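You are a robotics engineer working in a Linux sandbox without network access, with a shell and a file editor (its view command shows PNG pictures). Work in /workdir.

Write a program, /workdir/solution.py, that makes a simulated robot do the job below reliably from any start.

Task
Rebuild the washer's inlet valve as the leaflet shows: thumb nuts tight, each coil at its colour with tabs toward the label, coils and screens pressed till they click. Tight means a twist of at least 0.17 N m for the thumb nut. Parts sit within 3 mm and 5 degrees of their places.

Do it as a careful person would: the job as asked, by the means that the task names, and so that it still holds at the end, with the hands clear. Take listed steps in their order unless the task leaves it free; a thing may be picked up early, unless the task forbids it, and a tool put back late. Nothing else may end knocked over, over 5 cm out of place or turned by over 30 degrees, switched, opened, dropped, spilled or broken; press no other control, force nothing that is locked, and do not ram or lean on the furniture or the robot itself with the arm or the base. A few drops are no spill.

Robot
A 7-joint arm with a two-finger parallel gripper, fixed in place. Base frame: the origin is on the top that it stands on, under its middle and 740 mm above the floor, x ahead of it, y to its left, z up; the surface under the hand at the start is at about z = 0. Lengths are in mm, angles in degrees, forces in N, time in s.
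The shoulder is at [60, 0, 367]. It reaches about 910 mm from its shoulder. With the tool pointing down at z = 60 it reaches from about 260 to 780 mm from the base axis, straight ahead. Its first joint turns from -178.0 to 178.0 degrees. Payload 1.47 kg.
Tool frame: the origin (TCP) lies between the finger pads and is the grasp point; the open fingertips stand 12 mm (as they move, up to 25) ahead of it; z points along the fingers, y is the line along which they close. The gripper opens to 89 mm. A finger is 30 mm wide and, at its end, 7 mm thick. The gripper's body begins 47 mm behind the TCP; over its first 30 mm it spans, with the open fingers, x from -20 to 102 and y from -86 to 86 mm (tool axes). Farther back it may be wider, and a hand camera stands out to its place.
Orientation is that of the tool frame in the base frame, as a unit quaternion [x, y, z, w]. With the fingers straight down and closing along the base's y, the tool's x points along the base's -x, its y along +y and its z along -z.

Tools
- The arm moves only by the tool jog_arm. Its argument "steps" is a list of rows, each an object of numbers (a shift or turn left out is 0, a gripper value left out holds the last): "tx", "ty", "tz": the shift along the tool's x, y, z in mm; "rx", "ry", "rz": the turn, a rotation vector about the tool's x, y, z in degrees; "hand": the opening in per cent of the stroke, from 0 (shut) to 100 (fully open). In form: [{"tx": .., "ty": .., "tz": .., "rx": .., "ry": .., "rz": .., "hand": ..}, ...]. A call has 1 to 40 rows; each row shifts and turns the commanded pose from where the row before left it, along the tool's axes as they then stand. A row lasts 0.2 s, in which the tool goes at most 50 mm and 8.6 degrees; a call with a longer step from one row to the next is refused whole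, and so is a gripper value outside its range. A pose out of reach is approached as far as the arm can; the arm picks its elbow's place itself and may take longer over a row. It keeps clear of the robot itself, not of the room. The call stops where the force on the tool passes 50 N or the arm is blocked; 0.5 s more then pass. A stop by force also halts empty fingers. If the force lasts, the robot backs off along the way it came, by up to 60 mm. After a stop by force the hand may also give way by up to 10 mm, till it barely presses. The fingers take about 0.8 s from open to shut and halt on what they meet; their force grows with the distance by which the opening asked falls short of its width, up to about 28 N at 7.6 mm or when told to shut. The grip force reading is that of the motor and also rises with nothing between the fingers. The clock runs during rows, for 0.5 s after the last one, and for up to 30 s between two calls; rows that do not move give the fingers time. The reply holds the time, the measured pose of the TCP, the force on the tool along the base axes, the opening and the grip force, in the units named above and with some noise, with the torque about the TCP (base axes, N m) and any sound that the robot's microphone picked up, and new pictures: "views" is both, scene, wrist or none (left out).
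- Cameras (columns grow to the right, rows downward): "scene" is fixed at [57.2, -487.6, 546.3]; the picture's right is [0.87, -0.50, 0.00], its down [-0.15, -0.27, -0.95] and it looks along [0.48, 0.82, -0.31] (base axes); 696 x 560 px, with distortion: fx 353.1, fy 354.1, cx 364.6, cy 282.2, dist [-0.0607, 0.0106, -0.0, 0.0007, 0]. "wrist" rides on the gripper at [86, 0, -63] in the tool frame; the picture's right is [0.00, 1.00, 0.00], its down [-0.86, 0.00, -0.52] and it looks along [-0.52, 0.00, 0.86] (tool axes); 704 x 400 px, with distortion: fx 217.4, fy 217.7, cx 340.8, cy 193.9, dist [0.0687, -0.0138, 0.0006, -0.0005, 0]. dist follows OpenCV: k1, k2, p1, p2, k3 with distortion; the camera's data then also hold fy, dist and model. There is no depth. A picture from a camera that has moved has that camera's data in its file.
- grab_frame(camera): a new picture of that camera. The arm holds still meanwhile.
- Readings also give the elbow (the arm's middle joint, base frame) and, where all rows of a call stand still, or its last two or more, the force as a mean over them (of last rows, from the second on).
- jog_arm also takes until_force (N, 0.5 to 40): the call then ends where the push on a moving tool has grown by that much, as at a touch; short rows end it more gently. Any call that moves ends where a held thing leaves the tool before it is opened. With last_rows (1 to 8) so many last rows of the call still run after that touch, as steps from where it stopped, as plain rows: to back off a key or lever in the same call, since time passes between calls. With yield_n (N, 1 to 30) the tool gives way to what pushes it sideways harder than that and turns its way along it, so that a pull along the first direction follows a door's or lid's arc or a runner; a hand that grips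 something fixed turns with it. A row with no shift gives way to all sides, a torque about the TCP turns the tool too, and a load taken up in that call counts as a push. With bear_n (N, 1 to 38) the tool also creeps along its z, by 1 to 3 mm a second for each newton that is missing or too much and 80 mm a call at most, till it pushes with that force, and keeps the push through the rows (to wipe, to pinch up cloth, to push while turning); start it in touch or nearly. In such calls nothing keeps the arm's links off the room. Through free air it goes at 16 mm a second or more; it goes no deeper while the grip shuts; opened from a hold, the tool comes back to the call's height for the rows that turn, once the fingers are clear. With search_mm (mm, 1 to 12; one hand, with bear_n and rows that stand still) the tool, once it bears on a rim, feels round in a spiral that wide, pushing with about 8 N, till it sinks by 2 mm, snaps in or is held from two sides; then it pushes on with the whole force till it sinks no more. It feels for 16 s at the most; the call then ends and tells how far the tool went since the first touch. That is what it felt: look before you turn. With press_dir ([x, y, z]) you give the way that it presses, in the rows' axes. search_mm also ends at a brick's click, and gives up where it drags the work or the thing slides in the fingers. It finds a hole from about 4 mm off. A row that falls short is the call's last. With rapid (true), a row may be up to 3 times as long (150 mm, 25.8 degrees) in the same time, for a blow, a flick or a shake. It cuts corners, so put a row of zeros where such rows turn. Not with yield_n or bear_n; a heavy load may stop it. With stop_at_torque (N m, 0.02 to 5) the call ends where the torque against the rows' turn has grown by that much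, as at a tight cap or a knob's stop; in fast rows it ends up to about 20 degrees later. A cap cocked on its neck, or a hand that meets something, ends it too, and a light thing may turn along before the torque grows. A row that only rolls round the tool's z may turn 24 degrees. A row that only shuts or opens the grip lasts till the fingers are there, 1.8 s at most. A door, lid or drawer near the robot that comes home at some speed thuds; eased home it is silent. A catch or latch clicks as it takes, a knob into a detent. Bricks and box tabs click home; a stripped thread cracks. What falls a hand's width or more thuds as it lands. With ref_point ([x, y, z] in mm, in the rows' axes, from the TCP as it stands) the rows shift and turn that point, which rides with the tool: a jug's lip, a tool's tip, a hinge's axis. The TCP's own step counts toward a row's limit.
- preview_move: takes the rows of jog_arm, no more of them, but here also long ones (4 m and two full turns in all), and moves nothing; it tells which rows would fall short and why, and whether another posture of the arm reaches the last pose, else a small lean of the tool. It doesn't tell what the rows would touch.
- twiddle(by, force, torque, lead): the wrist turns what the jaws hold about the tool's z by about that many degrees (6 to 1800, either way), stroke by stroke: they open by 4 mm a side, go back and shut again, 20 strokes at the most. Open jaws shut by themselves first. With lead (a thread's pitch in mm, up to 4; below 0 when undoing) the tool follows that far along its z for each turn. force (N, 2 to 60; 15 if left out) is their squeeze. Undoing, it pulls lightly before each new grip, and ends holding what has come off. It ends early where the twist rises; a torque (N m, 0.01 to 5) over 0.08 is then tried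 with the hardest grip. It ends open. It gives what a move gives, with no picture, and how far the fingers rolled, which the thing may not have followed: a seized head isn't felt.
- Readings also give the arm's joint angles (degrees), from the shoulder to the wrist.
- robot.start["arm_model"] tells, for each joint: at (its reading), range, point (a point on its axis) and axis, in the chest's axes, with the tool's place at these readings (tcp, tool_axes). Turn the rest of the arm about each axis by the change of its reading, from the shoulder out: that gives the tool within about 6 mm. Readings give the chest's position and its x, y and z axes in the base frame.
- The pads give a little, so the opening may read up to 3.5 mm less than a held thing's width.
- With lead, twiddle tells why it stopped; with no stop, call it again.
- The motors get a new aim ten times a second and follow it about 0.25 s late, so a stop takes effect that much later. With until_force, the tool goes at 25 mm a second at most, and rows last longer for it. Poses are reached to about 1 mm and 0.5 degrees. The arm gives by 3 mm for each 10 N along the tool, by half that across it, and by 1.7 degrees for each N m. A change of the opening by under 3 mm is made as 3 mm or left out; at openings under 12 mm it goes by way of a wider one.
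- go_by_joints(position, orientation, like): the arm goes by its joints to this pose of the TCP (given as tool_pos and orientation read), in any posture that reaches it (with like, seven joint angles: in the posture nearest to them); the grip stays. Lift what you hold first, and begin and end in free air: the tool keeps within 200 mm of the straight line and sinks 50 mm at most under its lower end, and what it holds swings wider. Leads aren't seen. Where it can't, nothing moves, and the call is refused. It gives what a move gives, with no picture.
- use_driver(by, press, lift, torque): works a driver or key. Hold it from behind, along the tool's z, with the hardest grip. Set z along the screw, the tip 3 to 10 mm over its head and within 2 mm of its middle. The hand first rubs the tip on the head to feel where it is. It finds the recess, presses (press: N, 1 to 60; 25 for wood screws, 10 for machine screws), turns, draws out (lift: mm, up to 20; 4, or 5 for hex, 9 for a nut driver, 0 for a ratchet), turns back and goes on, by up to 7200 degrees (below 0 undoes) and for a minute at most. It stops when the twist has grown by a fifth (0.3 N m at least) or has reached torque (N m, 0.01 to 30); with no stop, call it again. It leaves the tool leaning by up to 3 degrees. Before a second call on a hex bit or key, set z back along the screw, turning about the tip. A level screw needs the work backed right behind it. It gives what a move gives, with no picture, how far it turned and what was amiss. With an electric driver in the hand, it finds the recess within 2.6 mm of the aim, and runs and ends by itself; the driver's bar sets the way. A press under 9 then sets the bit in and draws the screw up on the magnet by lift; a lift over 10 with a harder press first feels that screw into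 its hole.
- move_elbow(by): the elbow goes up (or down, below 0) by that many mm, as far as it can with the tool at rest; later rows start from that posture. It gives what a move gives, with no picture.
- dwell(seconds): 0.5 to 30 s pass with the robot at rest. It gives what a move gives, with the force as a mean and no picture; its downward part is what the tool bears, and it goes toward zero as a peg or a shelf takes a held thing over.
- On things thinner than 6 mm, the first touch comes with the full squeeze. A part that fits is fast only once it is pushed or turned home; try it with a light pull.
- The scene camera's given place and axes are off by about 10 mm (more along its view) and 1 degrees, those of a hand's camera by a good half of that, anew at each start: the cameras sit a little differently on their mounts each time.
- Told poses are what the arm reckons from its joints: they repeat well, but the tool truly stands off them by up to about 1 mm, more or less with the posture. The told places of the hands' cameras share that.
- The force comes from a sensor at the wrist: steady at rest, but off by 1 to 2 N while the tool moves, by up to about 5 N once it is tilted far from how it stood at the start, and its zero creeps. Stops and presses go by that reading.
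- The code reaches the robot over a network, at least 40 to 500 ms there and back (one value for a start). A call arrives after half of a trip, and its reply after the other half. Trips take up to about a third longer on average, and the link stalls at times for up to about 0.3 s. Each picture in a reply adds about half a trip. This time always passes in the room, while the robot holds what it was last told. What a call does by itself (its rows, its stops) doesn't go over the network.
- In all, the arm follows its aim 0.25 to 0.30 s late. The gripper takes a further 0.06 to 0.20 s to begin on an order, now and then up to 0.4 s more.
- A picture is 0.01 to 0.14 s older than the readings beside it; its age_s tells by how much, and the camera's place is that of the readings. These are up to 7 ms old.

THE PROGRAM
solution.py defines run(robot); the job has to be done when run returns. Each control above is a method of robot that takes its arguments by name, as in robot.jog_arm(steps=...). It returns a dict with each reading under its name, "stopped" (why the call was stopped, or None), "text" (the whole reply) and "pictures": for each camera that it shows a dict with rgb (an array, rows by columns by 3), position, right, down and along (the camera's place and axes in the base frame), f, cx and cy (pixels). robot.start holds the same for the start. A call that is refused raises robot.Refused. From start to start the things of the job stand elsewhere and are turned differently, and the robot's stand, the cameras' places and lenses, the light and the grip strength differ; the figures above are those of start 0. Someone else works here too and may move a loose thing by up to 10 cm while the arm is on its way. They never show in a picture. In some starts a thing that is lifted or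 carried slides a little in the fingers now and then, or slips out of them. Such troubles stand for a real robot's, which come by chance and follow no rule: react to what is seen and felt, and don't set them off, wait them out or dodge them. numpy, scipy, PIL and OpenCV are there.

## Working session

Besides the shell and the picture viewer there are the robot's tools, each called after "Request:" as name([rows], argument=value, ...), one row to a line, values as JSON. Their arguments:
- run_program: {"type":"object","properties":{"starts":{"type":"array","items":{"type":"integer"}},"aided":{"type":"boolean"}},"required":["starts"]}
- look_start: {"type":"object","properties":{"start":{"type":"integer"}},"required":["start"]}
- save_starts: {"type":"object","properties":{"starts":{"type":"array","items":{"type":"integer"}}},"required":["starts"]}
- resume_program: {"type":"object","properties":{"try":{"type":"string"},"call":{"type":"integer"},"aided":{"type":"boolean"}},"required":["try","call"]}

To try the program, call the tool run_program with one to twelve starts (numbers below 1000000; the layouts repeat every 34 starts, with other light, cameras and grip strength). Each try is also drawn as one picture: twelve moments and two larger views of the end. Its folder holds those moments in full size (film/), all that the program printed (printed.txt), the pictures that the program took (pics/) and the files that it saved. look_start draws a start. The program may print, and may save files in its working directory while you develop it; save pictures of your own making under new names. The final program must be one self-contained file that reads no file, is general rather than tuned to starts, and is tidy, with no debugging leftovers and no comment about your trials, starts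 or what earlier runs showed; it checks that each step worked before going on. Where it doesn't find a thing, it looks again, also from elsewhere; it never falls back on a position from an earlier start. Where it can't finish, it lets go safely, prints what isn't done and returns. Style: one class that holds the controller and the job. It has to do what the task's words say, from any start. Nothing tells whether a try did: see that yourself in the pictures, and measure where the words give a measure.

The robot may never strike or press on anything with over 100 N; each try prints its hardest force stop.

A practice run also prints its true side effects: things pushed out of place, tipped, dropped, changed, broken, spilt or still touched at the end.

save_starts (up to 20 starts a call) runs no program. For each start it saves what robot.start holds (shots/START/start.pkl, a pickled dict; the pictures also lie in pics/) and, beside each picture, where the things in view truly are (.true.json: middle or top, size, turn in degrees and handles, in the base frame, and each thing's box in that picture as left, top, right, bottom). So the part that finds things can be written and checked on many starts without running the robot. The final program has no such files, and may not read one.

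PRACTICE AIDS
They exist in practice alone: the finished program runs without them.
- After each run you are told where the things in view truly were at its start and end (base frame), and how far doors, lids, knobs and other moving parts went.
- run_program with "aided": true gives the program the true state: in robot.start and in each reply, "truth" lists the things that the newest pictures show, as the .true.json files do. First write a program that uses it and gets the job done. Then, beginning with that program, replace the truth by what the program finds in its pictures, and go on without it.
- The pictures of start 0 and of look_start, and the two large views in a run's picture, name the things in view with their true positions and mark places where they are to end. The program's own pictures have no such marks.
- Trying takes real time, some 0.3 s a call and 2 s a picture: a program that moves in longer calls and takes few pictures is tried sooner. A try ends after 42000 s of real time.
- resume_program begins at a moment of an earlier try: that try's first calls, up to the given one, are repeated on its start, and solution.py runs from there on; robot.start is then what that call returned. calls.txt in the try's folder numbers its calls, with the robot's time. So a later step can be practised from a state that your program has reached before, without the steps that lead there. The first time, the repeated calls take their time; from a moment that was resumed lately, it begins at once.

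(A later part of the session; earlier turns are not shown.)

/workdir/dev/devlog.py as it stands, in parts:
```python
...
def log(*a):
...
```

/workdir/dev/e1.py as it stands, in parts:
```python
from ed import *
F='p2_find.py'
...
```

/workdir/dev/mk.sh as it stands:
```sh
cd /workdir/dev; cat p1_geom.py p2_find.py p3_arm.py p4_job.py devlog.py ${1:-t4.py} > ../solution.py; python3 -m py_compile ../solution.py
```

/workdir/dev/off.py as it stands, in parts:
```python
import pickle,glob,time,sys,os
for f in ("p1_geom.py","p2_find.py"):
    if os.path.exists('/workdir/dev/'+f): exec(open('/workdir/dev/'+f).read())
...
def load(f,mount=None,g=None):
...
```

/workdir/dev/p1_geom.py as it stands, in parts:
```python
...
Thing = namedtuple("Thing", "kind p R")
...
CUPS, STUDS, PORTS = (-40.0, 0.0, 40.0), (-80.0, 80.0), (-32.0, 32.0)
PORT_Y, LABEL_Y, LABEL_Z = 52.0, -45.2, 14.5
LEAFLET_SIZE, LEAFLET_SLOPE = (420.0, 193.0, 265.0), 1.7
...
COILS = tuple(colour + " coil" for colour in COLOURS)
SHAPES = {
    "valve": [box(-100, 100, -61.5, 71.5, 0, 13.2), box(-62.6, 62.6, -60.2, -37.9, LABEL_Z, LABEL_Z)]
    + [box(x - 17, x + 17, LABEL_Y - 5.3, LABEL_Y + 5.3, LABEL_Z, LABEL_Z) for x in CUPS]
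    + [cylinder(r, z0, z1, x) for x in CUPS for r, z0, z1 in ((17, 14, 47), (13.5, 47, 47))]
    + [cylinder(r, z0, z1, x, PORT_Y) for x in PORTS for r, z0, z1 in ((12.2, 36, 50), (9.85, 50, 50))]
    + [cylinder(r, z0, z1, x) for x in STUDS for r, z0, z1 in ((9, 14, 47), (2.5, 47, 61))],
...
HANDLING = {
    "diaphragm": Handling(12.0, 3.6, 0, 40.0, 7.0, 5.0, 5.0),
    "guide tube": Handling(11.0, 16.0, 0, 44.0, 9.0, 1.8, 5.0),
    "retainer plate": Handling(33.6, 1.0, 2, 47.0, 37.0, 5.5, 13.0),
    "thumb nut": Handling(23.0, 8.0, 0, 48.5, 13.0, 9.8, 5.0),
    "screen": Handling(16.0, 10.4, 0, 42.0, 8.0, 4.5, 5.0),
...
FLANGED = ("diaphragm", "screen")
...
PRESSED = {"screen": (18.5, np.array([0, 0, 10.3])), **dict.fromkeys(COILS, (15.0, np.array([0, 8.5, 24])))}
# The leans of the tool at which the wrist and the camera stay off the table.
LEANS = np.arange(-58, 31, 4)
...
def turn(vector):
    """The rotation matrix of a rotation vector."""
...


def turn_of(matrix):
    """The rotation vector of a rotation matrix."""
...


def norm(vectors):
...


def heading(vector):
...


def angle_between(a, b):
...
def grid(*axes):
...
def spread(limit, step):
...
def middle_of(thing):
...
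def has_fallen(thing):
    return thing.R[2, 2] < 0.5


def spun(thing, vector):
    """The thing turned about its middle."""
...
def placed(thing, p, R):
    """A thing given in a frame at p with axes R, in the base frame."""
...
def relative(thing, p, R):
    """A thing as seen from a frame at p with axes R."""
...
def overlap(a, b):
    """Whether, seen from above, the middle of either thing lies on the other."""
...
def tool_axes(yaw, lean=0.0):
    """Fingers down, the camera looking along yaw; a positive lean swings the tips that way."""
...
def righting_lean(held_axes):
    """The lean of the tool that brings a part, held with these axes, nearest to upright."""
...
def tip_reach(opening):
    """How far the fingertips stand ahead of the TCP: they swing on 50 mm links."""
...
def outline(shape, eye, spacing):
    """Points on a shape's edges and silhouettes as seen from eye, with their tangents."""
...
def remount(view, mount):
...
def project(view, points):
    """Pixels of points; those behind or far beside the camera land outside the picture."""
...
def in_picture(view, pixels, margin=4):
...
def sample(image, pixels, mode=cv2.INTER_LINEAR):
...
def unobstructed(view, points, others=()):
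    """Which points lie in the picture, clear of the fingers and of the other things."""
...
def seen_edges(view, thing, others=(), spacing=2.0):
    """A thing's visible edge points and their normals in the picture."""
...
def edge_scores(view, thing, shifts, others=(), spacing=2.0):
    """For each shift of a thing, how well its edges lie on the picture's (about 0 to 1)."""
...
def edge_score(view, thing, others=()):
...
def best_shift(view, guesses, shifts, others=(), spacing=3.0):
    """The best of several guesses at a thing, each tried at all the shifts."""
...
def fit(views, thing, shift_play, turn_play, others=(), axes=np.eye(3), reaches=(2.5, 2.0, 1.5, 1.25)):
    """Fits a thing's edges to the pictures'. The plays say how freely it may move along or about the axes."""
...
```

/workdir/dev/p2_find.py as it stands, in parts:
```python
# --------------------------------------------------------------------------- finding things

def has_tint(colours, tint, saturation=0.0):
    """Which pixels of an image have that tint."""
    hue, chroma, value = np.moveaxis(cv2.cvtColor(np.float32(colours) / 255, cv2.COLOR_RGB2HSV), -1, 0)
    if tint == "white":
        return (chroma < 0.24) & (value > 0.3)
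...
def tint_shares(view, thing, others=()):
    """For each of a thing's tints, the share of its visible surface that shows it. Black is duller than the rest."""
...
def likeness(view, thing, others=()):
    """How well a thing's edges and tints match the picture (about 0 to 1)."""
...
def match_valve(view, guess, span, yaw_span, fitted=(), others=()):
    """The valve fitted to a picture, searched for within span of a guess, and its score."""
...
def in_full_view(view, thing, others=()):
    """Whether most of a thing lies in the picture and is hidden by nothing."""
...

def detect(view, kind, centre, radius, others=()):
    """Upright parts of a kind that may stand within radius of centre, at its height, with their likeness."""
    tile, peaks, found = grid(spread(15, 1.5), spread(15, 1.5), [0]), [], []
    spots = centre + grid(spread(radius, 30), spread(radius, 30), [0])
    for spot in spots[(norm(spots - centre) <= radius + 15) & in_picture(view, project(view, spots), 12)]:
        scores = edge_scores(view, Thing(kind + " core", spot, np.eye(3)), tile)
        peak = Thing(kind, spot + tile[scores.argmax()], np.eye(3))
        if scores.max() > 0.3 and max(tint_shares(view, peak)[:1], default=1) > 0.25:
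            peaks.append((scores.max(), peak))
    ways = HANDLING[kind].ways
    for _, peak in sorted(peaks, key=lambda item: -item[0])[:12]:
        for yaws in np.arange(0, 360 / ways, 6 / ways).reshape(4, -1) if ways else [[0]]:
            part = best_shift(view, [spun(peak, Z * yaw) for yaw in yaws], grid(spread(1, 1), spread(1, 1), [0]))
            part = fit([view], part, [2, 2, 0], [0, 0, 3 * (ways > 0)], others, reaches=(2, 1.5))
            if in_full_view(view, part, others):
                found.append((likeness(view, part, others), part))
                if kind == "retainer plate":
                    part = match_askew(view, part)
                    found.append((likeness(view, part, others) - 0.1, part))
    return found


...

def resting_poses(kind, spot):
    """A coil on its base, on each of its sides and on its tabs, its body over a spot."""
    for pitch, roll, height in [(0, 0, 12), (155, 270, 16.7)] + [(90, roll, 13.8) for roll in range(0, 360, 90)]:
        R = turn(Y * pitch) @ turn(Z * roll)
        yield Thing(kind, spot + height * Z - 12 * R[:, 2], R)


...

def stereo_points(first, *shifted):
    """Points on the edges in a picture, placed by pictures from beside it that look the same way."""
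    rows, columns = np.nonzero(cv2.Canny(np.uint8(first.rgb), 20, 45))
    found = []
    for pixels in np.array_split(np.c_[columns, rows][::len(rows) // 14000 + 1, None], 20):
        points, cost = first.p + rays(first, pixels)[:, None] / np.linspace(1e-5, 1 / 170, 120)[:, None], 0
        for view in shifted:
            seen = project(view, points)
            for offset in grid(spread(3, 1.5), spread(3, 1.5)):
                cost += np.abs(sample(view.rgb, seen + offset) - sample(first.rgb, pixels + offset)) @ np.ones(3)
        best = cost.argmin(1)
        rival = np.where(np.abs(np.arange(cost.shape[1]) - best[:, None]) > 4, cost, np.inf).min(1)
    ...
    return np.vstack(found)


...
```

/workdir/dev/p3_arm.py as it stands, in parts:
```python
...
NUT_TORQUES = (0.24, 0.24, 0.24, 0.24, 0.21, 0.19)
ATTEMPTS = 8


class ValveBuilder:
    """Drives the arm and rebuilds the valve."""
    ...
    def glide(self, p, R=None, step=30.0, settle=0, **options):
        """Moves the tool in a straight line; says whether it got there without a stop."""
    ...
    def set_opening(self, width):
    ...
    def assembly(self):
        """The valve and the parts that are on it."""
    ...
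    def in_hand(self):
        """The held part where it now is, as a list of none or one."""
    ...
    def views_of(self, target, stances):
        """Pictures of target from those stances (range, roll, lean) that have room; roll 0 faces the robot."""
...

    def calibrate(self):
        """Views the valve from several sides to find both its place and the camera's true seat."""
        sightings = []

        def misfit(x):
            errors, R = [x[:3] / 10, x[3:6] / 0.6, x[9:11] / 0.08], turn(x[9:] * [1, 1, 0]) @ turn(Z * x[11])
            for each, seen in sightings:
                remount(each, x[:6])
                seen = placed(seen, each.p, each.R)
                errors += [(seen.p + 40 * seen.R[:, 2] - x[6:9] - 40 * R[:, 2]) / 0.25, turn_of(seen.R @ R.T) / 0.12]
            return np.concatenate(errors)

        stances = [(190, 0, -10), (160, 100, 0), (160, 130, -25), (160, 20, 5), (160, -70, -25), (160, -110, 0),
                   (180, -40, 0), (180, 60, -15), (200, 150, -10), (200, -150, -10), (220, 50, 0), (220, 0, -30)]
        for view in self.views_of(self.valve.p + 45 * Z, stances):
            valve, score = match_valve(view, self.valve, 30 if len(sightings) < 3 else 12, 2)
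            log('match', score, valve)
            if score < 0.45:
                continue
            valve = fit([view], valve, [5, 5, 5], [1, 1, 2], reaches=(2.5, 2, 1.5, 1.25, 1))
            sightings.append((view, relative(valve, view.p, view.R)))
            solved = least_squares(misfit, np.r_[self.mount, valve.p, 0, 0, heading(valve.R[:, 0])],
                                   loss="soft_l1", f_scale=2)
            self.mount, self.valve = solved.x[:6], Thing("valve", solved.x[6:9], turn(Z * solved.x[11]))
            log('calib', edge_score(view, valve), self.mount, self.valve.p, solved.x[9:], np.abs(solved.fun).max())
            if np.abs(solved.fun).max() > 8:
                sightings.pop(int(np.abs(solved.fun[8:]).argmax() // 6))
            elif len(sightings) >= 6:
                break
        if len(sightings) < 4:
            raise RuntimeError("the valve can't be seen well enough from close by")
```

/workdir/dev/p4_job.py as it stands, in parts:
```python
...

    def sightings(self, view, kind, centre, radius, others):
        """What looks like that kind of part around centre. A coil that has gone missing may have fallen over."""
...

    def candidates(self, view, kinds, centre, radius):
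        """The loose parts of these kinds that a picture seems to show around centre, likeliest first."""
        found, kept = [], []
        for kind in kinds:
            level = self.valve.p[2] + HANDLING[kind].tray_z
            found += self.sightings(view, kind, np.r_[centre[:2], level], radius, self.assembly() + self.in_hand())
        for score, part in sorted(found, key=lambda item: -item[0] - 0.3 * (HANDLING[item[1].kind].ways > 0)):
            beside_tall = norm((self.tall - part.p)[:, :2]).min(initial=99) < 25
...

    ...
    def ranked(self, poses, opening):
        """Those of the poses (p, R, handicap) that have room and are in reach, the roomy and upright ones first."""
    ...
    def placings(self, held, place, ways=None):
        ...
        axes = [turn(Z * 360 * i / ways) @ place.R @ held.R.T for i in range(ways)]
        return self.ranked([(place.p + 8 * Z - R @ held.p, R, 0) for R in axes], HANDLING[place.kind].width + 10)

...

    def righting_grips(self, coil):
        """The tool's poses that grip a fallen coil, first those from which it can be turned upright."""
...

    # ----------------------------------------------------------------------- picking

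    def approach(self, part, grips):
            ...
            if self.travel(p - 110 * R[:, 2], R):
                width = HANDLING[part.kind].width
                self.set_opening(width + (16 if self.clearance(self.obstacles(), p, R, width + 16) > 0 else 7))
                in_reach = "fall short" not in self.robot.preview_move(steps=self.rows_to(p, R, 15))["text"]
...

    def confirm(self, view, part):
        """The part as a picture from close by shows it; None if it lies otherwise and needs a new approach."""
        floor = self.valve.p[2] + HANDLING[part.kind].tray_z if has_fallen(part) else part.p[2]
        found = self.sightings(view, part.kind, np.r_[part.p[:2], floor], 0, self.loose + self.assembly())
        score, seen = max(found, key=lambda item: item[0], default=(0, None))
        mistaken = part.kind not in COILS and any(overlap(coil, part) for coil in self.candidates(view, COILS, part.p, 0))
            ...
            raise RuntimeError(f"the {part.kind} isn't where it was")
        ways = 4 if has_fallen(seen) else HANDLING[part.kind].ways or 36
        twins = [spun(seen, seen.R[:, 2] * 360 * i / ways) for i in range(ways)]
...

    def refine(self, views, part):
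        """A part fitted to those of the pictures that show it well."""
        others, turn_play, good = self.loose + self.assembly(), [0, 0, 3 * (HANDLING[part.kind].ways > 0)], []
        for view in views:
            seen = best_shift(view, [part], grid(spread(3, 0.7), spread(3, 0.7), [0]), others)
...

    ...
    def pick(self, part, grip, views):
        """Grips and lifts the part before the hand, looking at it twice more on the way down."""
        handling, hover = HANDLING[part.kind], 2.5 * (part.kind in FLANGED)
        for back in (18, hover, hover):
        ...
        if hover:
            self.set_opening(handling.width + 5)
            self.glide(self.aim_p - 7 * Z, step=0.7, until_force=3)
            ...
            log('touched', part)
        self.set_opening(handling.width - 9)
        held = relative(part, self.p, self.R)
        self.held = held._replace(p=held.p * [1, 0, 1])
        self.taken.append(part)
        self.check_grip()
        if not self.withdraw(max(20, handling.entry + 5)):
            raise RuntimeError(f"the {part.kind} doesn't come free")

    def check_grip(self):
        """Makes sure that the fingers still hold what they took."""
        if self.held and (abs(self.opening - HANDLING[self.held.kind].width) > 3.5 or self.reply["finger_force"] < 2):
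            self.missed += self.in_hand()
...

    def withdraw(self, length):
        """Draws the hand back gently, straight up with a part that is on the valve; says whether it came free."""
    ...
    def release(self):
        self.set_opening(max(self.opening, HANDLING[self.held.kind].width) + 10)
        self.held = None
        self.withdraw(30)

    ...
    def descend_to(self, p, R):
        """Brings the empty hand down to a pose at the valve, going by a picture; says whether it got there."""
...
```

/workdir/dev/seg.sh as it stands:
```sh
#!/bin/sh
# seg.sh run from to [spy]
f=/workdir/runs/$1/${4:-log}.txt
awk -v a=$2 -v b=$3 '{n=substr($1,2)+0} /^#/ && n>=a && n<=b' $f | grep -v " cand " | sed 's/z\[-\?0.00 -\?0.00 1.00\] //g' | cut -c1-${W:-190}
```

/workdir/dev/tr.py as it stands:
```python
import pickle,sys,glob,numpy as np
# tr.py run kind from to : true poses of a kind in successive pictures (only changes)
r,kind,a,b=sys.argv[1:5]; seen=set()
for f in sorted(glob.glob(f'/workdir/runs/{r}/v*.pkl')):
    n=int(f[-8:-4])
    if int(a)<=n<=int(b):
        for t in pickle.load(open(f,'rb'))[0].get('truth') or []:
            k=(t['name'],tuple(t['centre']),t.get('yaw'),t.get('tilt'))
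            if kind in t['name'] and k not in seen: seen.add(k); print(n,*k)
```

```bash
cd /workdir/dev && W=200 ./seg.sh 017_start103 298 304 spy; W=200 ./seg.sh 017_start103 317 321 spy; python3 tr.py 017_start103 nut 290 340;  python3 tr.py 018_start123 nut 375 430; python3 tr.py 018_start102 nut 360 500; W=200 ./seg.sh 020_start115 127 134 spy; python3 tr.py 020_start112 tube 150 170
```

```text
#298 692.1 jog_arm until_force=5 n=7 tx=-11.16 ty=-11.65 tz=27.0 -> [618.2, 126.3, 55.3] F[0.0, -0.2, 0.2] T[0.01, 0.0, 0.01] w39.2 g0.1  
#299 693.1 jog_arm views=wrist n=1 -> [618.1, 126.3, 55.3] F[-0.2, 0.0, 0.1] T[-0.02, 0.01, 0.0] w39.2 g0.1  
#300 694.9 jog_arm until_force=5 n=4 tx=1.89 ty=0.89 tz=14.9 -> [620.6, 125.8, 40.1] F[-0.2, 0.0, -0.2] T[-0.03, -0.01, 0.0] w39.2 g0.2  
#301 695.9 jog_arm views=wrist n=1 -> [620.6, 125.8, 40.3] F[-0.2, 0.0, -0.1] T[-0.02, -0.02, 0.0] w39.2 g0.0  
#302 697.2 jog_arm until_force=5 n=1 tx=2.15 ty=0.2 tz=-3.77 -> [622.5, 126.8, 44.5] F[0.0, -0.2, -0.1] T[0.01, 0.01, 0.0] w39.2 g0.2  
#303 698.6 jog_arm n=1 hand=16 -> [622.5, 126.7, 44.5] F[0.2, -0.1, 0.2] T[-0.02, 0.01, 0.0] w28.1 g28.1  
#304 699.6 jog_arm views=wrist n=1 -> [622.5, 126.7, 44.5] F[0.3, -0.1, 0.2] T[-0.02, 0.03, -0.01] w28.1 g27.1  
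#317 725.3 jog_arm views=wrist n=1 -> [654.5, 180.2, 55.6] F[-0.1, 0.0, -0.2] T[-0.02, -0.01, 0.01] w38.4 g0.0  
#318 727.1 jog_arm until_force=5 n=4 tz=18.0 -> [655.2, 180.5, 37.8] F[0.1, -0.1, 0.0] T[-0.01, 0.02, 0.01] w38.4 g0.0  
#319 728.1 jog_arm views=wrist n=1 -> [654.8, 180.4, 37.7] F[-0.1, 0.0, 0.0] T[-0.02, 0.0, 0.01] w38.4 g0.1  
#320 729.3 jog_arm until_force=5 n=1 tx=-0.02 ty=0.02 -> [654.9, 180.4, 37.7] F[0.0, -0.1, 0.0] T[0.0, 0.01, 0.0] w38.4 g0.1  
#321 730.7 jog_arm n=1 hand=16 -> [654.9, 180.4, 37.7] F[0.1, 0.0, 0.0] T[-0.01, 0.02, 0.0] w13.6 g0.1  
291 thumb nut (654.0, 180.0, 13.0) 2.0 0
291 thumb nut (422.0, 184.0, 57.0) 3.0 0
317 thumb nut (754.0, 178.0, 13.0) 2.0 0
379 thumb nut (543.0, -82.0, 56.0) -56.0 0
379 thumb nut (734.0, -255.0, 12.0) -38.0 0
390 thumb nut (729.0, -275.0, 14.0) -17.0 90
410 thumb nut (720.0, -274.0, 12.0) 44.0 180
430 thumb nut (412.0, -174.0, 122.0) 79.0 180
361 thumb nut (566.0, 284.0, 70.0) 5.0 0
361 thumb nut (769.0, 267.0, 4.0) -2.0 0
369 thumb nut (566.0, 285.0, 53.0) 3.0 0
376 thumb nut (566.0, 284.0, 48.0) -18.0 0
436 thumb nut (760.0, 245.0, 7.0) 15.0 90
465 thumb nut (760.0, 246.0, 7.0) 19.0 90
#127 197.8 jog_arm n=1 hand=19 -> [175.8, 155.3, 37.2] F[-0.5, 0.1, 0.4] T[-0.01, -0.07, 0.0] w16.4 g0.1  
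#128 199.9 jog_arm until_force=3 n=10 tx=1.1 tz=6.91 -> [176.3, 155.8, 34.0] F[-0.2, 0.2, 0.7] T[-0.02, -0.03, 0.0] w16.4 g0.2 stopped in row 7: force 
#129 201.1 jog_arm n=1 hand=3 -> [176.2, 155.6, 34.3] F[-0.3, -0.1, 1.5] T[-0.06, -0.08, 0.01] w11.6 g20.7  
#130 201.9 jog_arm until_force=7 n=4 tz=-20.0 -> [176.2, 155.6, 34.3] F[-0.4, 0.3, 0.2] T[-0.05, -0.05, 0.01] w11.6 g20.3 stopped in row 1: force 
#131 202.8 jog_arm views=wrist n=1 -> [176.2, 155.7, 34.3] F[-0.3, 0.2, 0.2] T[-0.04, -0.04, 0.0] w11.6 g20.6  
#132 205.3 jog_arm until_force=7 n=9 tz=-45.0 -> [182.9, 156.5, 79.1] F[-0.5, 0.2, 0.2] T[-0.02, -0.07, 0.0] w11.6 g20.1  
#133 206.6 jog_arm n=3 tz=-70.17 -> [193.5, 158.6, 148.7] F[-0.4, 0.0, 0.1] T[0.01, -0.06, 0.0] w11.6 g20.5  
#134 207.9 go_by_joints p=[295.34 148.22 148.09] -> [296.0, 148.2, 147.9] F[-0.4, 0.0, 0.0] T[0.0, -0.05, 0.0] w11.6 g20.0   J[30.7, -8.6, 1.2, 159.3, 0.9, 38.5, 1.0]
150 guide tube (179.0, 206.0, 16.0) 6.0 0
150 guide tube (234.0, 212.0, 16.0) 6.0 0
150 guide tube (289.0, 217.0, 16.0) 6.0 0
158 guide tube (288.0, 218.0, 16.0) -1.0 0
```

```bash
cd /workdir/dev && H=60 S=4 D=40 C=3 python3 show.py /tmp/a.png 020_start118:255,312,316,323,338,342
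```

```text
(no output)
```

View /tmp/a.png

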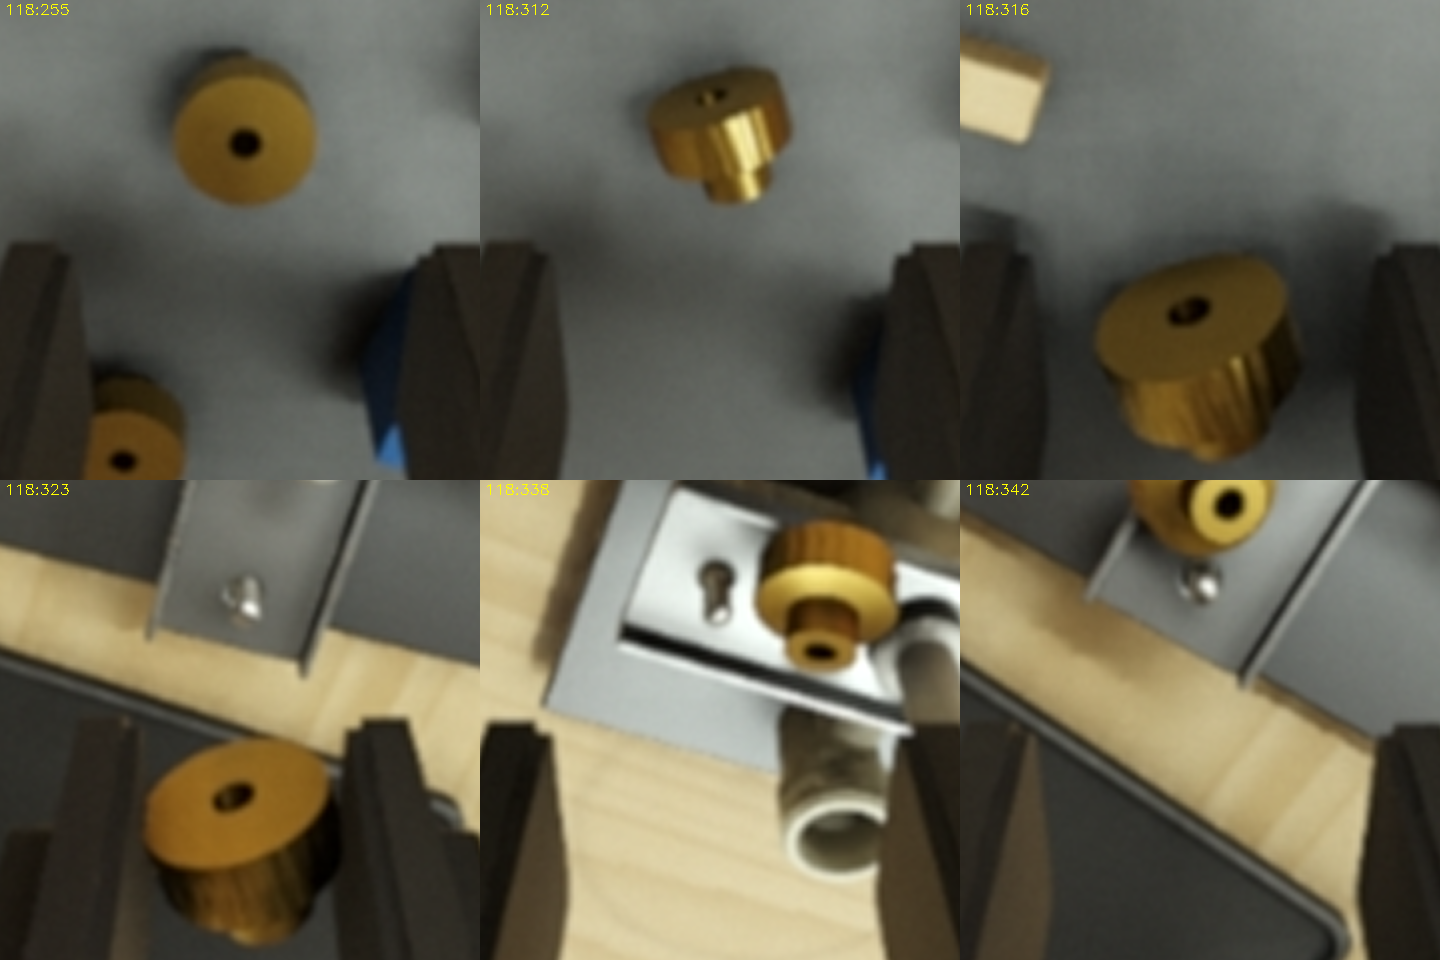

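```bash
cd /workdir/dev && cat > gr.py <<'E'
import glob,re,collections,math
C=collections.Counter(); S=collections.Counter()
for r in sorted(glob.glob('/workdir/runs/01[2378]_start*')+glob.glob('/workdir/runs/02*_start*')):
    L=open(r+'/spy.txt').read().split('\n')
    for i,l in enumerate(L):
        m=re.search(r'n=1 hand=(\d+) -> \[([-\d.]+), ([-\d.]+), ([-\d.]+)\].* w([\d.]+) g([\d.]+)',l)
        if m and float(m[6])>10 and float(m[4])<70:
            w=float(m[5]); k='thin' if w<13 else 'screen' if w<18 else 'nut' if w<25 else 'coil' if w<30 else 'plate'
            rad=math.hypot(float(m[2])-60,float(m[3]))
            z='far' if rad>690 else 'near'
            C[k,z]+=1
            s=[x for x in L[i+1:i+7] if 'held thing left' in x or re.search(r' g0\.\d',x)]
            if s: S[k,z]+=1; print(r[-12:],k,round(rad),l.split()[:2],'g',m[6],s[0].split()[:2], re.search(r'w[\d.]+ g[\d.]+',s[0])[0])
for k in sorted(C): print(k,C[k],S[k])
E
python3 gr.py
```

```text
013_start104 coil 707 ['#523', '1124.9'] g 23.4 ['#526', '1127.8'] w19.2 g0.3
013_start107 plate 731 ['#252', '397.9'] g 23.0 ['#255', '401.7'] w24.8 g0.0
017_start102 coil 763 ['#427', '1058.6'] g 23.5 ['#428', '1061.0'] w19.1 g0.1
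017_start102 coil 706 ['#543', '1280.9'] g 25.0 ['#545', '1284.5'] w18.4 g0.0
017_start103 coil 577 ['#303', '698.6'] g 28.1 ['#306', '704.2'] w88.8 g0.1
018_start102 plate 745 ['#71', '140.4'] g 22.8 ['#74', '145.3'] w43.9 g0.1
018_start102 coil 762 ['#95', '191.3'] g 23.8 ['#98', '197.3'] w37.5 g0.0
018_start102 coil 645 ['#114', '219.0'] g 25.0 ['#117', '224.7'] w38.4 g0.2
018_start102 coil 706 ['#133', '246.2'] g 25.5 ['#136', '252.2'] w38.4 g0.1
018_start102 nut 753 ['#431', '947.3'] g 27.2 ['#433', '950.5'] w13.6 g0.1
018_start102 screen 745 ['#462', '1022.4'] g 16.6 ['#463', '1023.8'] w32.9 g0.1
018_start111 plate 736 ['#71', '130.6'] g 22.8 ['#74', '136.0'] w43.9 g0.1
018_start111 coil 754 ['#97', '185.7'] g 23.9 ['#100', '191.1'] w37.4 g0.0
018_start111 coil 637 ['#115', '210.2'] g 24.6 ['#118', '215.7'] w37.4 g0.1
018_start111 coil 698 ['#134', '235.6'] g 25.1 ['#137', '241.0'] w38.5 g0.1
018_start121 plate 719 ['#71', '125.2'] g 22.5 ['#74', '129.7'] w44.0 g0.1
018_start121 coil 749 ['#89', '147.3'] g 23.1 ['#92', '154.0'] w37.5 g0.1
018_start122 plate 221 ['#71', '134.2'] g 22.3 ['#74', '138.8'] w44.0 g0.1
018_start122 coil 345 ['#97', '168.0'] g 23.8 ['#100', '173.3'] w37.5 g0.0
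018_start122 coil 306 ['#121', '221.3'] g 25.1 ['#124', '226.6'] w37.5 g0.2
018_start122 nut 242 ['#367', '777.4'] g 22.5 ['#368', '779.0'] w13.9 g0.0
018_start123 plate 706 ['#73', '131.4'] g 22.5 ['#76', '136.1'] w44.0 g0.1
018_start123 coil 732 ['#91', '153.0'] g 23.6 ['#92', '154.6'] w19.2 g0.0
018_start123 coil 610 ['#108', '174.4'] g 23.4 ['#111', '180.0'] w37.7 g0.0
018_start123 nut 719 ['#385', '778.5'] g 28.3 ['#387', '781.4'] w13.6 g0.5
018_start123 nut 722 ['#405', '820.4'] g 25.6 ['#407', '823.4'] w13.6 g0.2
018_start123 nut 613 ['#584', '1275.6'] g 15.9 ['#585', '1277.0'] w38.4 g0.2
018_start123 coil 628 ['#657', '1395.3'] g 25.3 ['#658', '1397.2'] w28.0 g0.0
018_start124 plate 231 ['#71', '147.1'] g 22.6 ['#74', '152.4'] w44.1 g0.1
018_start124 coil 295 ['#89', '173.6'] g 23.8 ['#92', '179.6'] w38.2 g0.1
018_start124 coil 356 ['#107', '202.2'] g 25.3 ['#110', '208.2'] w38.2 g0.1
020_start112 thin 315 ['#154', '290.4'] g 24.4 ['#155', '292.1'] w10.8 g0.1
020_start118 nut 735 ['#261', '487.0'] g 22.8 ['#263', '491.2'] w14.1 g0.0
('coil', 'far') 34 9
('coil', 'near') 49 9
('nut', 'far') 25 4
('nut', 'near') 32 2
('plate', 'far') 22 5
('plate', 'near') 11 2
('screen', 'far') 8 1
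('screen', 'near') 41 0
('thin', 'far') 23 0
('thin', 'near') 167 1
```

```bash
cd /workdir/dev && cat ed.py && mkdir -p bak1 && cp p1_geom.py p2_find.py p3_arm.py p4_job.py bak1/ && cat > e30.py <<'E'
from ed import *
import re
def rep(f,a,b,n=1):
    s=open(f).read(); assert s.count(a)==n,(f,a,s.count(a)); open(f,'w').write(s.replace(a,b))
def span(f,a,b,new):
    s=open(f).read(); i=s.index(a); j=s.index(b,i); open(f,'w').write(s[:i]+new+s[j:])
f='p1_geom.py'
rep(f,'''# The leans of the tool at which''','''# How a part that has fallen over may lie: the tilt of its axis, and its turn about that axis.
LYING = {"diaphragm": [(126, 0), (180, 0)], "guide tube": [(101, 0)], "retainer plate": [],
         "thumb nut": [(54, 0), (90, 0), (180, 0)], "screen": [(67, 0), (117, 0), (180, 0)],
         **dict.fromkeys(COILS, [(90, 0), (90, 90), (90, 180), (90, 270), (155, 270)])}
# The leans of the tool at which''')
rep(f,'''    return thing.R[2, 2] < 0.5
''','''    return thing.R[2, 2] < 0.75


def underside(thing):
    """The height of a thing's lowest point."""
    return thing.p[2] + (outline(SHAPES[thing.kind], 1e3 * X, 2)[0] @ thing.R[2]).min()


def waist(kind):
    """The widest piece of a shape."""
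    return max(SHAPES[kind], key=lambda solid: solid.high[0])


def grip_width(part):
    """A standing part is gripped as its handling says, a fallen one by its waist."""
    return 2 * waist(part.kind).high[0] if has_fallen(part) else HANDLING[part.kind].width
''')
rep(f,'PORT_Y, LABEL_Y, LABEL_Z = 52.0, -45.2, 14.5','PORT_Y, LABEL_Y, LABEL_Z, RIM_Z = 52.0, -45.2, 14.5, 47.0')
f='p2_find.py'
span(f,'def detect(view','    ways = HANDLING','''def tiles(view, centre, radius):
    """The middles of the tiles, each searched by itself, that cover the picture within radius of centre."""
    spots = centre + grid(spread(radius, 30), spread(radius, 30), [0])
    return spots[(norm(spots - centre) <= radius + 15) & in_picture(view, project(view, spots), 12)]


def detect(view, kind, centre, radius, others=()):
    """Upright parts of a kind that may stand within radius of centre, at its height, with their likeness."""
    peaks, found = [], []
    for spot in tiles(view, centre, radius):
        scores = edge_scores(view, Thing(kind + " core", spot, np.eye(3)), TILE)
        peak = Thing(kind, spot + TILE[scores.argmax()], np.eye(3))
        if scores.max() > 0.3 and max(tint_shares(view, peak)[:1], default=1) > 0.25:
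            peaks.append((scores.max(), peak))
''')
rep(f,'''finding things

''','''finding things

TILE = grid(spread(15, 1.5), spread(15, 1.5), [0])


''')
span(f,'def resting_poses','def stereo_points','''def lying_poses(kind, spot):
    """The ways in which a part may lie with its middle over a spot, in groups of like ones."""
    for (tilt, roll), quarter in product(LYING[kind], range(0, 360, 90)):
        part = Thing(kind, np.zeros(3), turn(Y * tilt) @ turn(Z * roll))
        part = part._replace(p=spot - np.r_[middle_of(part)[:2], underside(part)])
        yield [spun(part, Z * yaw) for yaw in range(quarter, quarter + 90, 10 if tilt < 180 else 90)]


def detect_fallen(view, kind, centre, radius, others=()):
    """Like detect, for parts that lie on their side or on their head."""
    tints, guesses, found = [solid.tint for solid in SHAPES[kind] if solid.tint], [], []
    for spot, tint in product(tiles(view, centre, radius), tints[:1]):
        pixels = project(view, spot + TILE + 12 * Z)[None]
        marked = has_tint(sample(view.rgb, pixels), tint, 0.25) & (norm(sample(view.edges, pixels)) > 0.5)
        if (marked[0] & unobstructed(view, spot + TILE + 12 * Z, others)).sum() > 5:
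            guesses += [best_shift(view, poses, TILE) for poses in lying_poses(kind, spot)]
    guesses = sorted(guesses, key=lambda part: -likeness(view, part))[:40]
    parts = [fit([view], part, [3, 3, 1], [3, 3, 5], reaches=(4, 3, 3, 2, 1.5)) for part in guesses]
    for part in sorted(parts, key=lambda part: (0.25 - edge_score(view, part)) * len(seen_edges(view, part)[0])):
        if in_full_view(view, part, others) and not any(overlap(part, other) for _, other in found):
            found.append((likeness(view, part, others) - 0.05, part))
    return found


def solve_mount(sightings, level=None):
    """The camera's true seat and the valve's pose that best explain sightings of it, and each sighting's misfit."""
    def misfit(x):
        errors, R = [x[:3] / 10, x[3:6] / 0.6, x[9:11] / 0.08], turn(x[9:] * [1, 1, 0]) @ turn(Z * x[11])
        for view, seen in sightings:
            remount(view, x[:6])
            seen = placed(seen, view.p, view.R)
            errors += [(seen.p + 40 * (seen.R - R)[:, 2] - place(x)) / 0.25, turn_of(seen.R @ R.T) / 0.12]
        return np.concatenate(errors)

    def place(x):
        return x[6:9] if level is None else np.r_[x[6:8], level]

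    last_view, last_seen = sightings[-1]
    guess = placed(last_seen, last_view.told_p, last_view.told_R)
    solved = least_squares(misfit, np.r_[np.zeros(6), guess.p, 0, 0, heading(guess.R[:, 0])], loss="soft_l1", f_scale=2)
    valve = Thing("valve", place(solved.x), turn(Z * solved.x[11]))
    return solved.x[:6], valve, np.abs(solved.fun[8:]).reshape(-1, 6).max(1)


''')
f='p3_arm.py'
s=open(f).read(); i=s.index('    def calibrate(self):')
open(f,'w').write(s[:i]+'''    def calibrate(self):
        """Views the valve from several sides and touches it, to find both its place and the camera's true seat."""
        sightings = []
        for view in self.views_of(self.valve.p + 45 * Z, CALIBRATION_STANCES):
            valve, score = match_valve(view, self.valve, 30 if len(sightings) < 3 else 12, 2)
            log('match', score, valve)
            if score < 0.45:
                continue
            valve = fit([view], valve, [5, 5, 5], [1, 1, 2], reaches=(2.5, 2, 1.5, 1.25, 1))
            sightings.append((view, relative(valve, view.p, view.R)))
            self.mount, self.valve, misfits = solve_mount(sightings)
            log('calib', edge_score(view, valve), self.mount, self.valve.p, heading(self.valve.R[:, 0]), misfits)
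            if misfits.max() > 8:
                sightings.pop(misfits.argmax())
            elif len(sightings) >= 6:
                break
        if len(sightings) < 4:
            raise RuntimeError("the valve can't be seen well enough from close by")
        self.mount, self.valve, misfits = solve_mount(sightings, self.feel_level())
        log('felt', self.mount, self.valve.p, misfits)

    def feel_level(self):
        """The valve's height by a touch of the fingertips on its middle cup; None if they feel nothing there."""
        self.set_opening(24)
        p = self.valve.p + (RIM_Z + tip_reach(24) + 5) * Z
        yaws = heading(self.valve.R[:, 0]) + np.arange(0, 360, 90)
        for _, R in islice(self.ranked([(p, tool_axes(yaw), 0) for yaw in yaws], 24), 2):
            touched = self.descend_to(p, R) and not self.glide(self.aim_p - 10 * Z, step=0.7, until_force=3)
            level = self.p[2] - tip_reach(24) - RIM_Z
            log('level', touched, level - self.valve.p[2], self.reply['force'])
            self.withdraw(20)
            if touched and abs(level - self.valve.p[2]) < 3.5:
                return level
        return None
''')
rep(f,'ATTEMPTS = 8\n','''ATTEMPTS = 8
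CALIBRATION_STANCES = [(190, 0, -10), (160, 100, 0), (160, 130, -25), (160, 20, 5), (160, -70, -25), (160, -110, 0),
                       (180, -40, 0), (180, 60, -15), (200, 150, -10), (200, -150, -10), (220, 50, 0), (220, 0, -30)]
''')
rep(f,'''        self.held = None
''','''        # The part in the hand, in the tool frame, and its width at the grip.
        self.held, self.held_width = None, 0.0
''')
f='p4_job.py'
span(f,'    def sightings(','    def candidates','')
rep(f,'''            level = self.valve.p[2] + HANDLING[kind].tray_z
            found += self.sightings(view, kind, np.r_[centre[:2], level], radius, self.assembly() + self.in_hand())
''','''            search = view, kind, self.on_tray(kind, centre), radius, self.assembly() + self.in_hand()
            found += detect(*search)
            if any(part.kind == kind for part in self.missed):
                found += detect_fallen(*search)
''')
rep(f,'''    def candidates(self''','''    def on_tray(self, kind, place):
        """A place at the height at which that kind of part stands in its tray."""
        return np.r_[place[:2], self.valve.p[2] + HANDLING[kind].tray_z]

    def candidates(self''')
rep(f,'''        return self.ranked([(place.p + 8 * Z - R @ held.p, R, 0) for R in axes], HANDLING[place.kind].width + 10)''',
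'''        opening = (self.held_width if self.held else HANDLING[place.kind].width) + 10
        return self.ranked([(place.p + 8 * Z - R @ held.p, R, 0) for R in axes], opening)''')
span(f,'    def righting_grips','    # ----------------------------------------------------------------------- picking','''    def righting_grips(self, part):
        """The tool's poses that grip a fallen part, first those from which it can be put down upright."""
        piece, width, floor, poses = waist(part.kind), grip_width(part), underside(part), []
        middle = part.p + part.R @ (piece.low + piece.high) / 2
        for yaw, lean in product(range(0, 360, 45 if part.R[2, 2] < -0.97 else 180), LEANS):
            R = tool_axes(heading(part.R[:, 2]) + yaw, lean)
            after = tool_axes(0, righting_lean(R.T @ part.R))
            righted = placed(relative(part, middle, R), np.zeros(3), after)
            for offset in spread(10, 2.5):
                corner, corner_after = (3 * axes[2, 2] + offset * axes[2, 0] - 15 * abs(axes[2, 0]) for axes in (R, after))
                if middle[2] + corner > floor + 1:
                    tilt, drop = angle_between(righted.R[:, 2], Z), underside(righted) - corner_after
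                    poses.append((middle + R @ [offset, 0, 3 - tip_reach(width)], R, 2 * max(10, tilt) + max(0, drop)))
        return chain(self.ranked(poses, width + 16), self.ranked(poses, width + 7))

''')
rep(f,'''                width = HANDLING[part.kind].width
''','''                width = grip_width(part)
''')
span(f,'        floor = self.valve.p[2] + HANDLING[part.kind].tray_z if','        score, seen = max','''        place = self.on_tray(part.kind, middle_of(part)) if has_fallen(part) else part.p
        search = view, part.kind, place, 0, self.loose + self.assembly()
        found = detect(*search) + detect_fallen(*search)
''')
rep(f,'ways = 4 if has_fallen(seen) else HANDLING[part.kind].ways or 36','ways = HANDLING[part.kind].ways * (4 if has_fallen(seen) else 1) or 36')
rep(f,'''        others, turn_play, good = self.loose + self.assembly(), [0, 0, 3 * (HANDLING[part.kind].ways > 0)], []
''','''        others, good = self.loose + self.assembly(), []
        turn_play = [0, 0, 3 * (HANDLING[part.kind].ways > 0 or has_fallen(part))]
''')
rep(f,'''        handling, hover = HANDLING[part.kind], 2.5 * (part.kind in FLANGED)''','''        width, hover = grip_width(part), 2.5 * (part.kind in FLANGED and not has_fallen(part))''')
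rep(f,'self.set_opening(handling.width + 5)','self.set_opening(width + 5)')
rep(f,'self.set_opening(handling.width - 9)','self.set_opening(width - 9)')
rep(f,'self.held = held._replace(p=held.p * [1, 0, 1])','self.held, self.held_width = held._replace(p=held.p * [1, 0, 1]), width')
rep(f,'max(20, handling.entry + 5)','max(20, HANDLING[part.kind].entry + 5)')
rep(f,'abs(self.opening - HANDLING[self.held.kind].width)','abs(self.opening - self.held_width)')
rep(f,'max(self.opening, HANDLING[self.held.kind].width) + 10','max(self.opening, self.held_width) + 10')
E
sed -i 's/^from ed import \*//' e30.py && python3 e30.py && sh mk.sh && cat > ed2.py <<'E'
def rep(f,a,b,n=1):
    s=open(f).read(); assert s.count(a)==n,(f,a,s.count(a)); open(f,'w').write(s.replace(a,b))
def span(f,a,b,new):
    s=open(f).read(); i=s.index(a); j=s.index(b,i); open(f,'w').write(s[:i]+new+s[j:])
E
cat > cf.py <<'E'
exec(open('/workdir/dev/off.py').read())
import re
# every close look: upright score vs fallen score, against the true tilt
for r in sys.argv[1:]:
  out=[]
  for l in open(r+'/log.txt'):
    m=re.match(r'#(\d+) sight [\d.]+ <([a-z ]+) \[([^\]]*)\]',l)
    if not m or 'plate' in m[2]: continue
    v=load(f'{r}/v{int(m[1]):04d}.pkl'); k=m[2]; p=np.array(m[3].split(),float)
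    T=sorted([t for t in v.rep['truth'] if t['name'].endswith(k)],key=lambda t:norm(t['centre']-p))
    if not T or norm((T[0]['centre']-p)[:2])>25: continue
    valve=Thing(*v.st['valve']); others=[Thing(*t) for t in v.st['loose']]+[valve]
    c=np.r_[T[0]['centre'][:2],valve.p[2]+5]+[3,-2,0]; t0=time.time()
    a=max([s for s,_ in detect(v,k,c,0,others)],default=0); f=max(detect_fallen(v,k,c,0,others),key=lambda x:x[0],default=(0,None))
    out.append(f"{k[:2]}{m[1]}:{a:.2f}/{f[0]:.2f}"+(f"(t{angle_between(f[1].R[:,2],Z):.0f} T{T[0]['tilt']})" if f[1] and (T[0]['tilt']>5 or f[0]>a-.05) else ''))
  print(r[-12:],' '.join(out),flush=True)
E
time python3 cf.py ../runs/020_start11[2345689] ../runs/019_start1* ../runs/018_start1{02,23}
```

```text
def sub(f,a,b,n=1):
    s=open(f).read(); assert a in s,(f,a); open(f,'w').write(s.replace(a,b) if n==0 else s.replace(a,b,n))
def between(f,a,b,new):
    s=open(f).read(); i=s.index(a); j=s.index(b,i) if b else len(s); open(f,'w').write(s[:i]+new+s[j:])
020_start112 di65:0.92/0.84 di93:0.89/0.84(t176 T0) di121:0.89/0.81 gu148:0.74/0.44 gu167:0.73/0.44 gu192:0.75/0.37 gu218:0.74/0.48 th275:0.89/0.49 th314:0.84/0.50 sc348:0.83/0.70 sc385:0.80/0.66 re423:0.69/0.68(t92 T0) ye467:0.78/0.68 bl502:0.72/0.66
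020_start113 di67:0.90/0.86(t176 T0) di95:0.89/0.85(t176 T0) di123:0.88/0.81 gu156:0.69/0.19 gu186:0.75/0.36 gu245:0.75/0.33 th298:0.82/0.52 th333:0.89/0.50 sc367:0.85/0.73 sc411:0.86/0.73 re463:0.62/0.63(t161 T0) ye498:0.76/0.50 bl533:0.66/0.46
020_start114 di65:0.88/0.84(t179 T0) di93:0.84/0.81(t179 T0) di121:0.86/0.79 gu148:0.71/0.52 gu173:0.68/0.46 gu202:0.68/0.56 th258:0.75/0.57 th303:0.73/0.44 sc337:0.80/0.69 sc380:0.80/0.70 re430:0.57/0.43 ye464:0.71/0.55 bl503:0.62/0.60(t85 T0)
020_start115 di65:0.89/0.85(t178 T0) di93:0.84/0.80(t179 T0) di121:0.86/0.81 di148:0.89/0.85(t178 T0) gu175:0.73/0.52 gu200:0.73/0.44 gu226:0.71/0.47 th287:0.75/0.55 th326:0.75/0.45 sc360:0.79/0.70 sc405:0.73/0.61 re456:0.59/0.47 ye494:0.70/0.52 bl543:0.59/0.58(t87 T0)
020_start116 di65:0.90/0.83 di93:0.89/0.82 di121:0.89/0.72 gu158:0.76/0.46 gu183:0.74/0.52 gu216:0.75/0.50 th272:0.79/0.47 th311:0.81/0.48 sc345:0.78/0.66 sc383:0.74/0.60 re427:0.70/0.49 ye468:0.76/0.66 bl503:0.68/0.62
020_start118 di65:0.90/0.82 di93:0.87/0.81 di121:0.89/0.82 gu148:0.75/0.45 gu173:0.74/0.43 gu199:0.68/0.13 th255:0.78/0.60 th275:0.72/0.40 th312:0.48/0.48(t91 T90) th359:0.00/0.00
020_start119 di65:0.75/0.73(t177 T0) di93:0.77/0.72 di121:0.74/0.77(t122 T0) gu148:0.68/0.40 gu173:0.66/0.39 gu198:0.61/0.11 th259:0.74/0.57 th294:0.75/0.55 sc328:0.54/0.40 sc367:0.64/0.61(t177 T0) re405:0.67/0.52 ye439:0.67/0.03 bl477:0.67/0.64(t86 T0)
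019_start111 re67:0.63/0.60(t89 T0) re88:0.39/0.37(t89 T9) re95:0.47/0.19(t89 T9) ye117:0.72/0.63 ye138:0.65/0.09 ye148:0.34/0.62(t85 T0) bl161:0.60/0.57(t85 T0) bl192:0.00/0.37(t155 T65) bl219:0.00/0.36(t154 T65) ye233:0.59/0.40 ye253:0.00/0.41(t92 T90) ye276:0.70/0.25 ye282:0.76/0.49 ye289:0.70/0.52 bl310:0.24/0.46(t89 T91) bl316:0.09/0.55(t92 T91) bl371:0.00/-0.05(t91 T26)
019_start121 re67:0.64/0.63(t92 T0) re88:0.68/0.49 ye105:0.76/0.37 ye128:0.75/0.40 ye148:0.74/0.33 bl170:0.65/0.58 bl191:0.66/0.60
019_start122 re65:0.64/0.63(t86 T0) re86:0.69/0.53 ye108:0.66/0.45 ye131:0.58/0.49(t92 T8) ye154:0.18/0.68(t91 T7) ye164:0.60/0.12(t91 T7) bl186:0.63/0.56 bl207:0.62/0.48
019_start124 re65:0.71/0.64 re86:0.71/0.58 ye108:0.67/0.48
018_start102 re89:0.67/0.63(t91 T0) ye108:0.73/0.66 bl127:0.70/0.63 di149:0.89/0.83 di177:0.88/0.82 di209:0.87/0.82 gu236:0.74/0.42 gu262:0.70/0.38 gu291:0.72/0.45 th348:0.77/0.45 th383:0.81/0.48 th397:0.88/0.48 th411:0.83/0.50 th425:0.82/0.45 th445:0.34/0.51(t90 T90) th456:0.38/0.46(t90 T90) th475:0.34/0.46(t89 T90) th486:0.34/0.47(t92 T90)
018_start123 re85:0.70/0.63 ye102:0.75/0.68 bl124:0.72/0.61 di136:0.91/0.85 di168:0.89/0.85(t176 T0) di202:0.88/0.79 gu229:0.75/0.41 gu255:0.72/0.37 gu281:0.73/0.21 th344:0.80/0.62 th379:0.83/0.60 th399:0.44/0.53(t90 T90) th419:0.66/0.71(t180 T180) sc453:0.88/0.74 sc490:0.86/0.71 re527:0.69/0.60 ye572:0.00/0.72(t90 T90) ye578:0.00/0.58(t90 T90) ye596:0.00/0.60(t90 T90) ye602:0.04/0.63(t91 T90) ye609:0.28/0.63(t89 T90) ye616:0.00/0.63(t91 T90) ye651:0.75/0.54 ye680:0.74/0.63 bl716:0.72/0.66
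real	2m10.298s
user	2m10.025s
sys	0m0.126s
```

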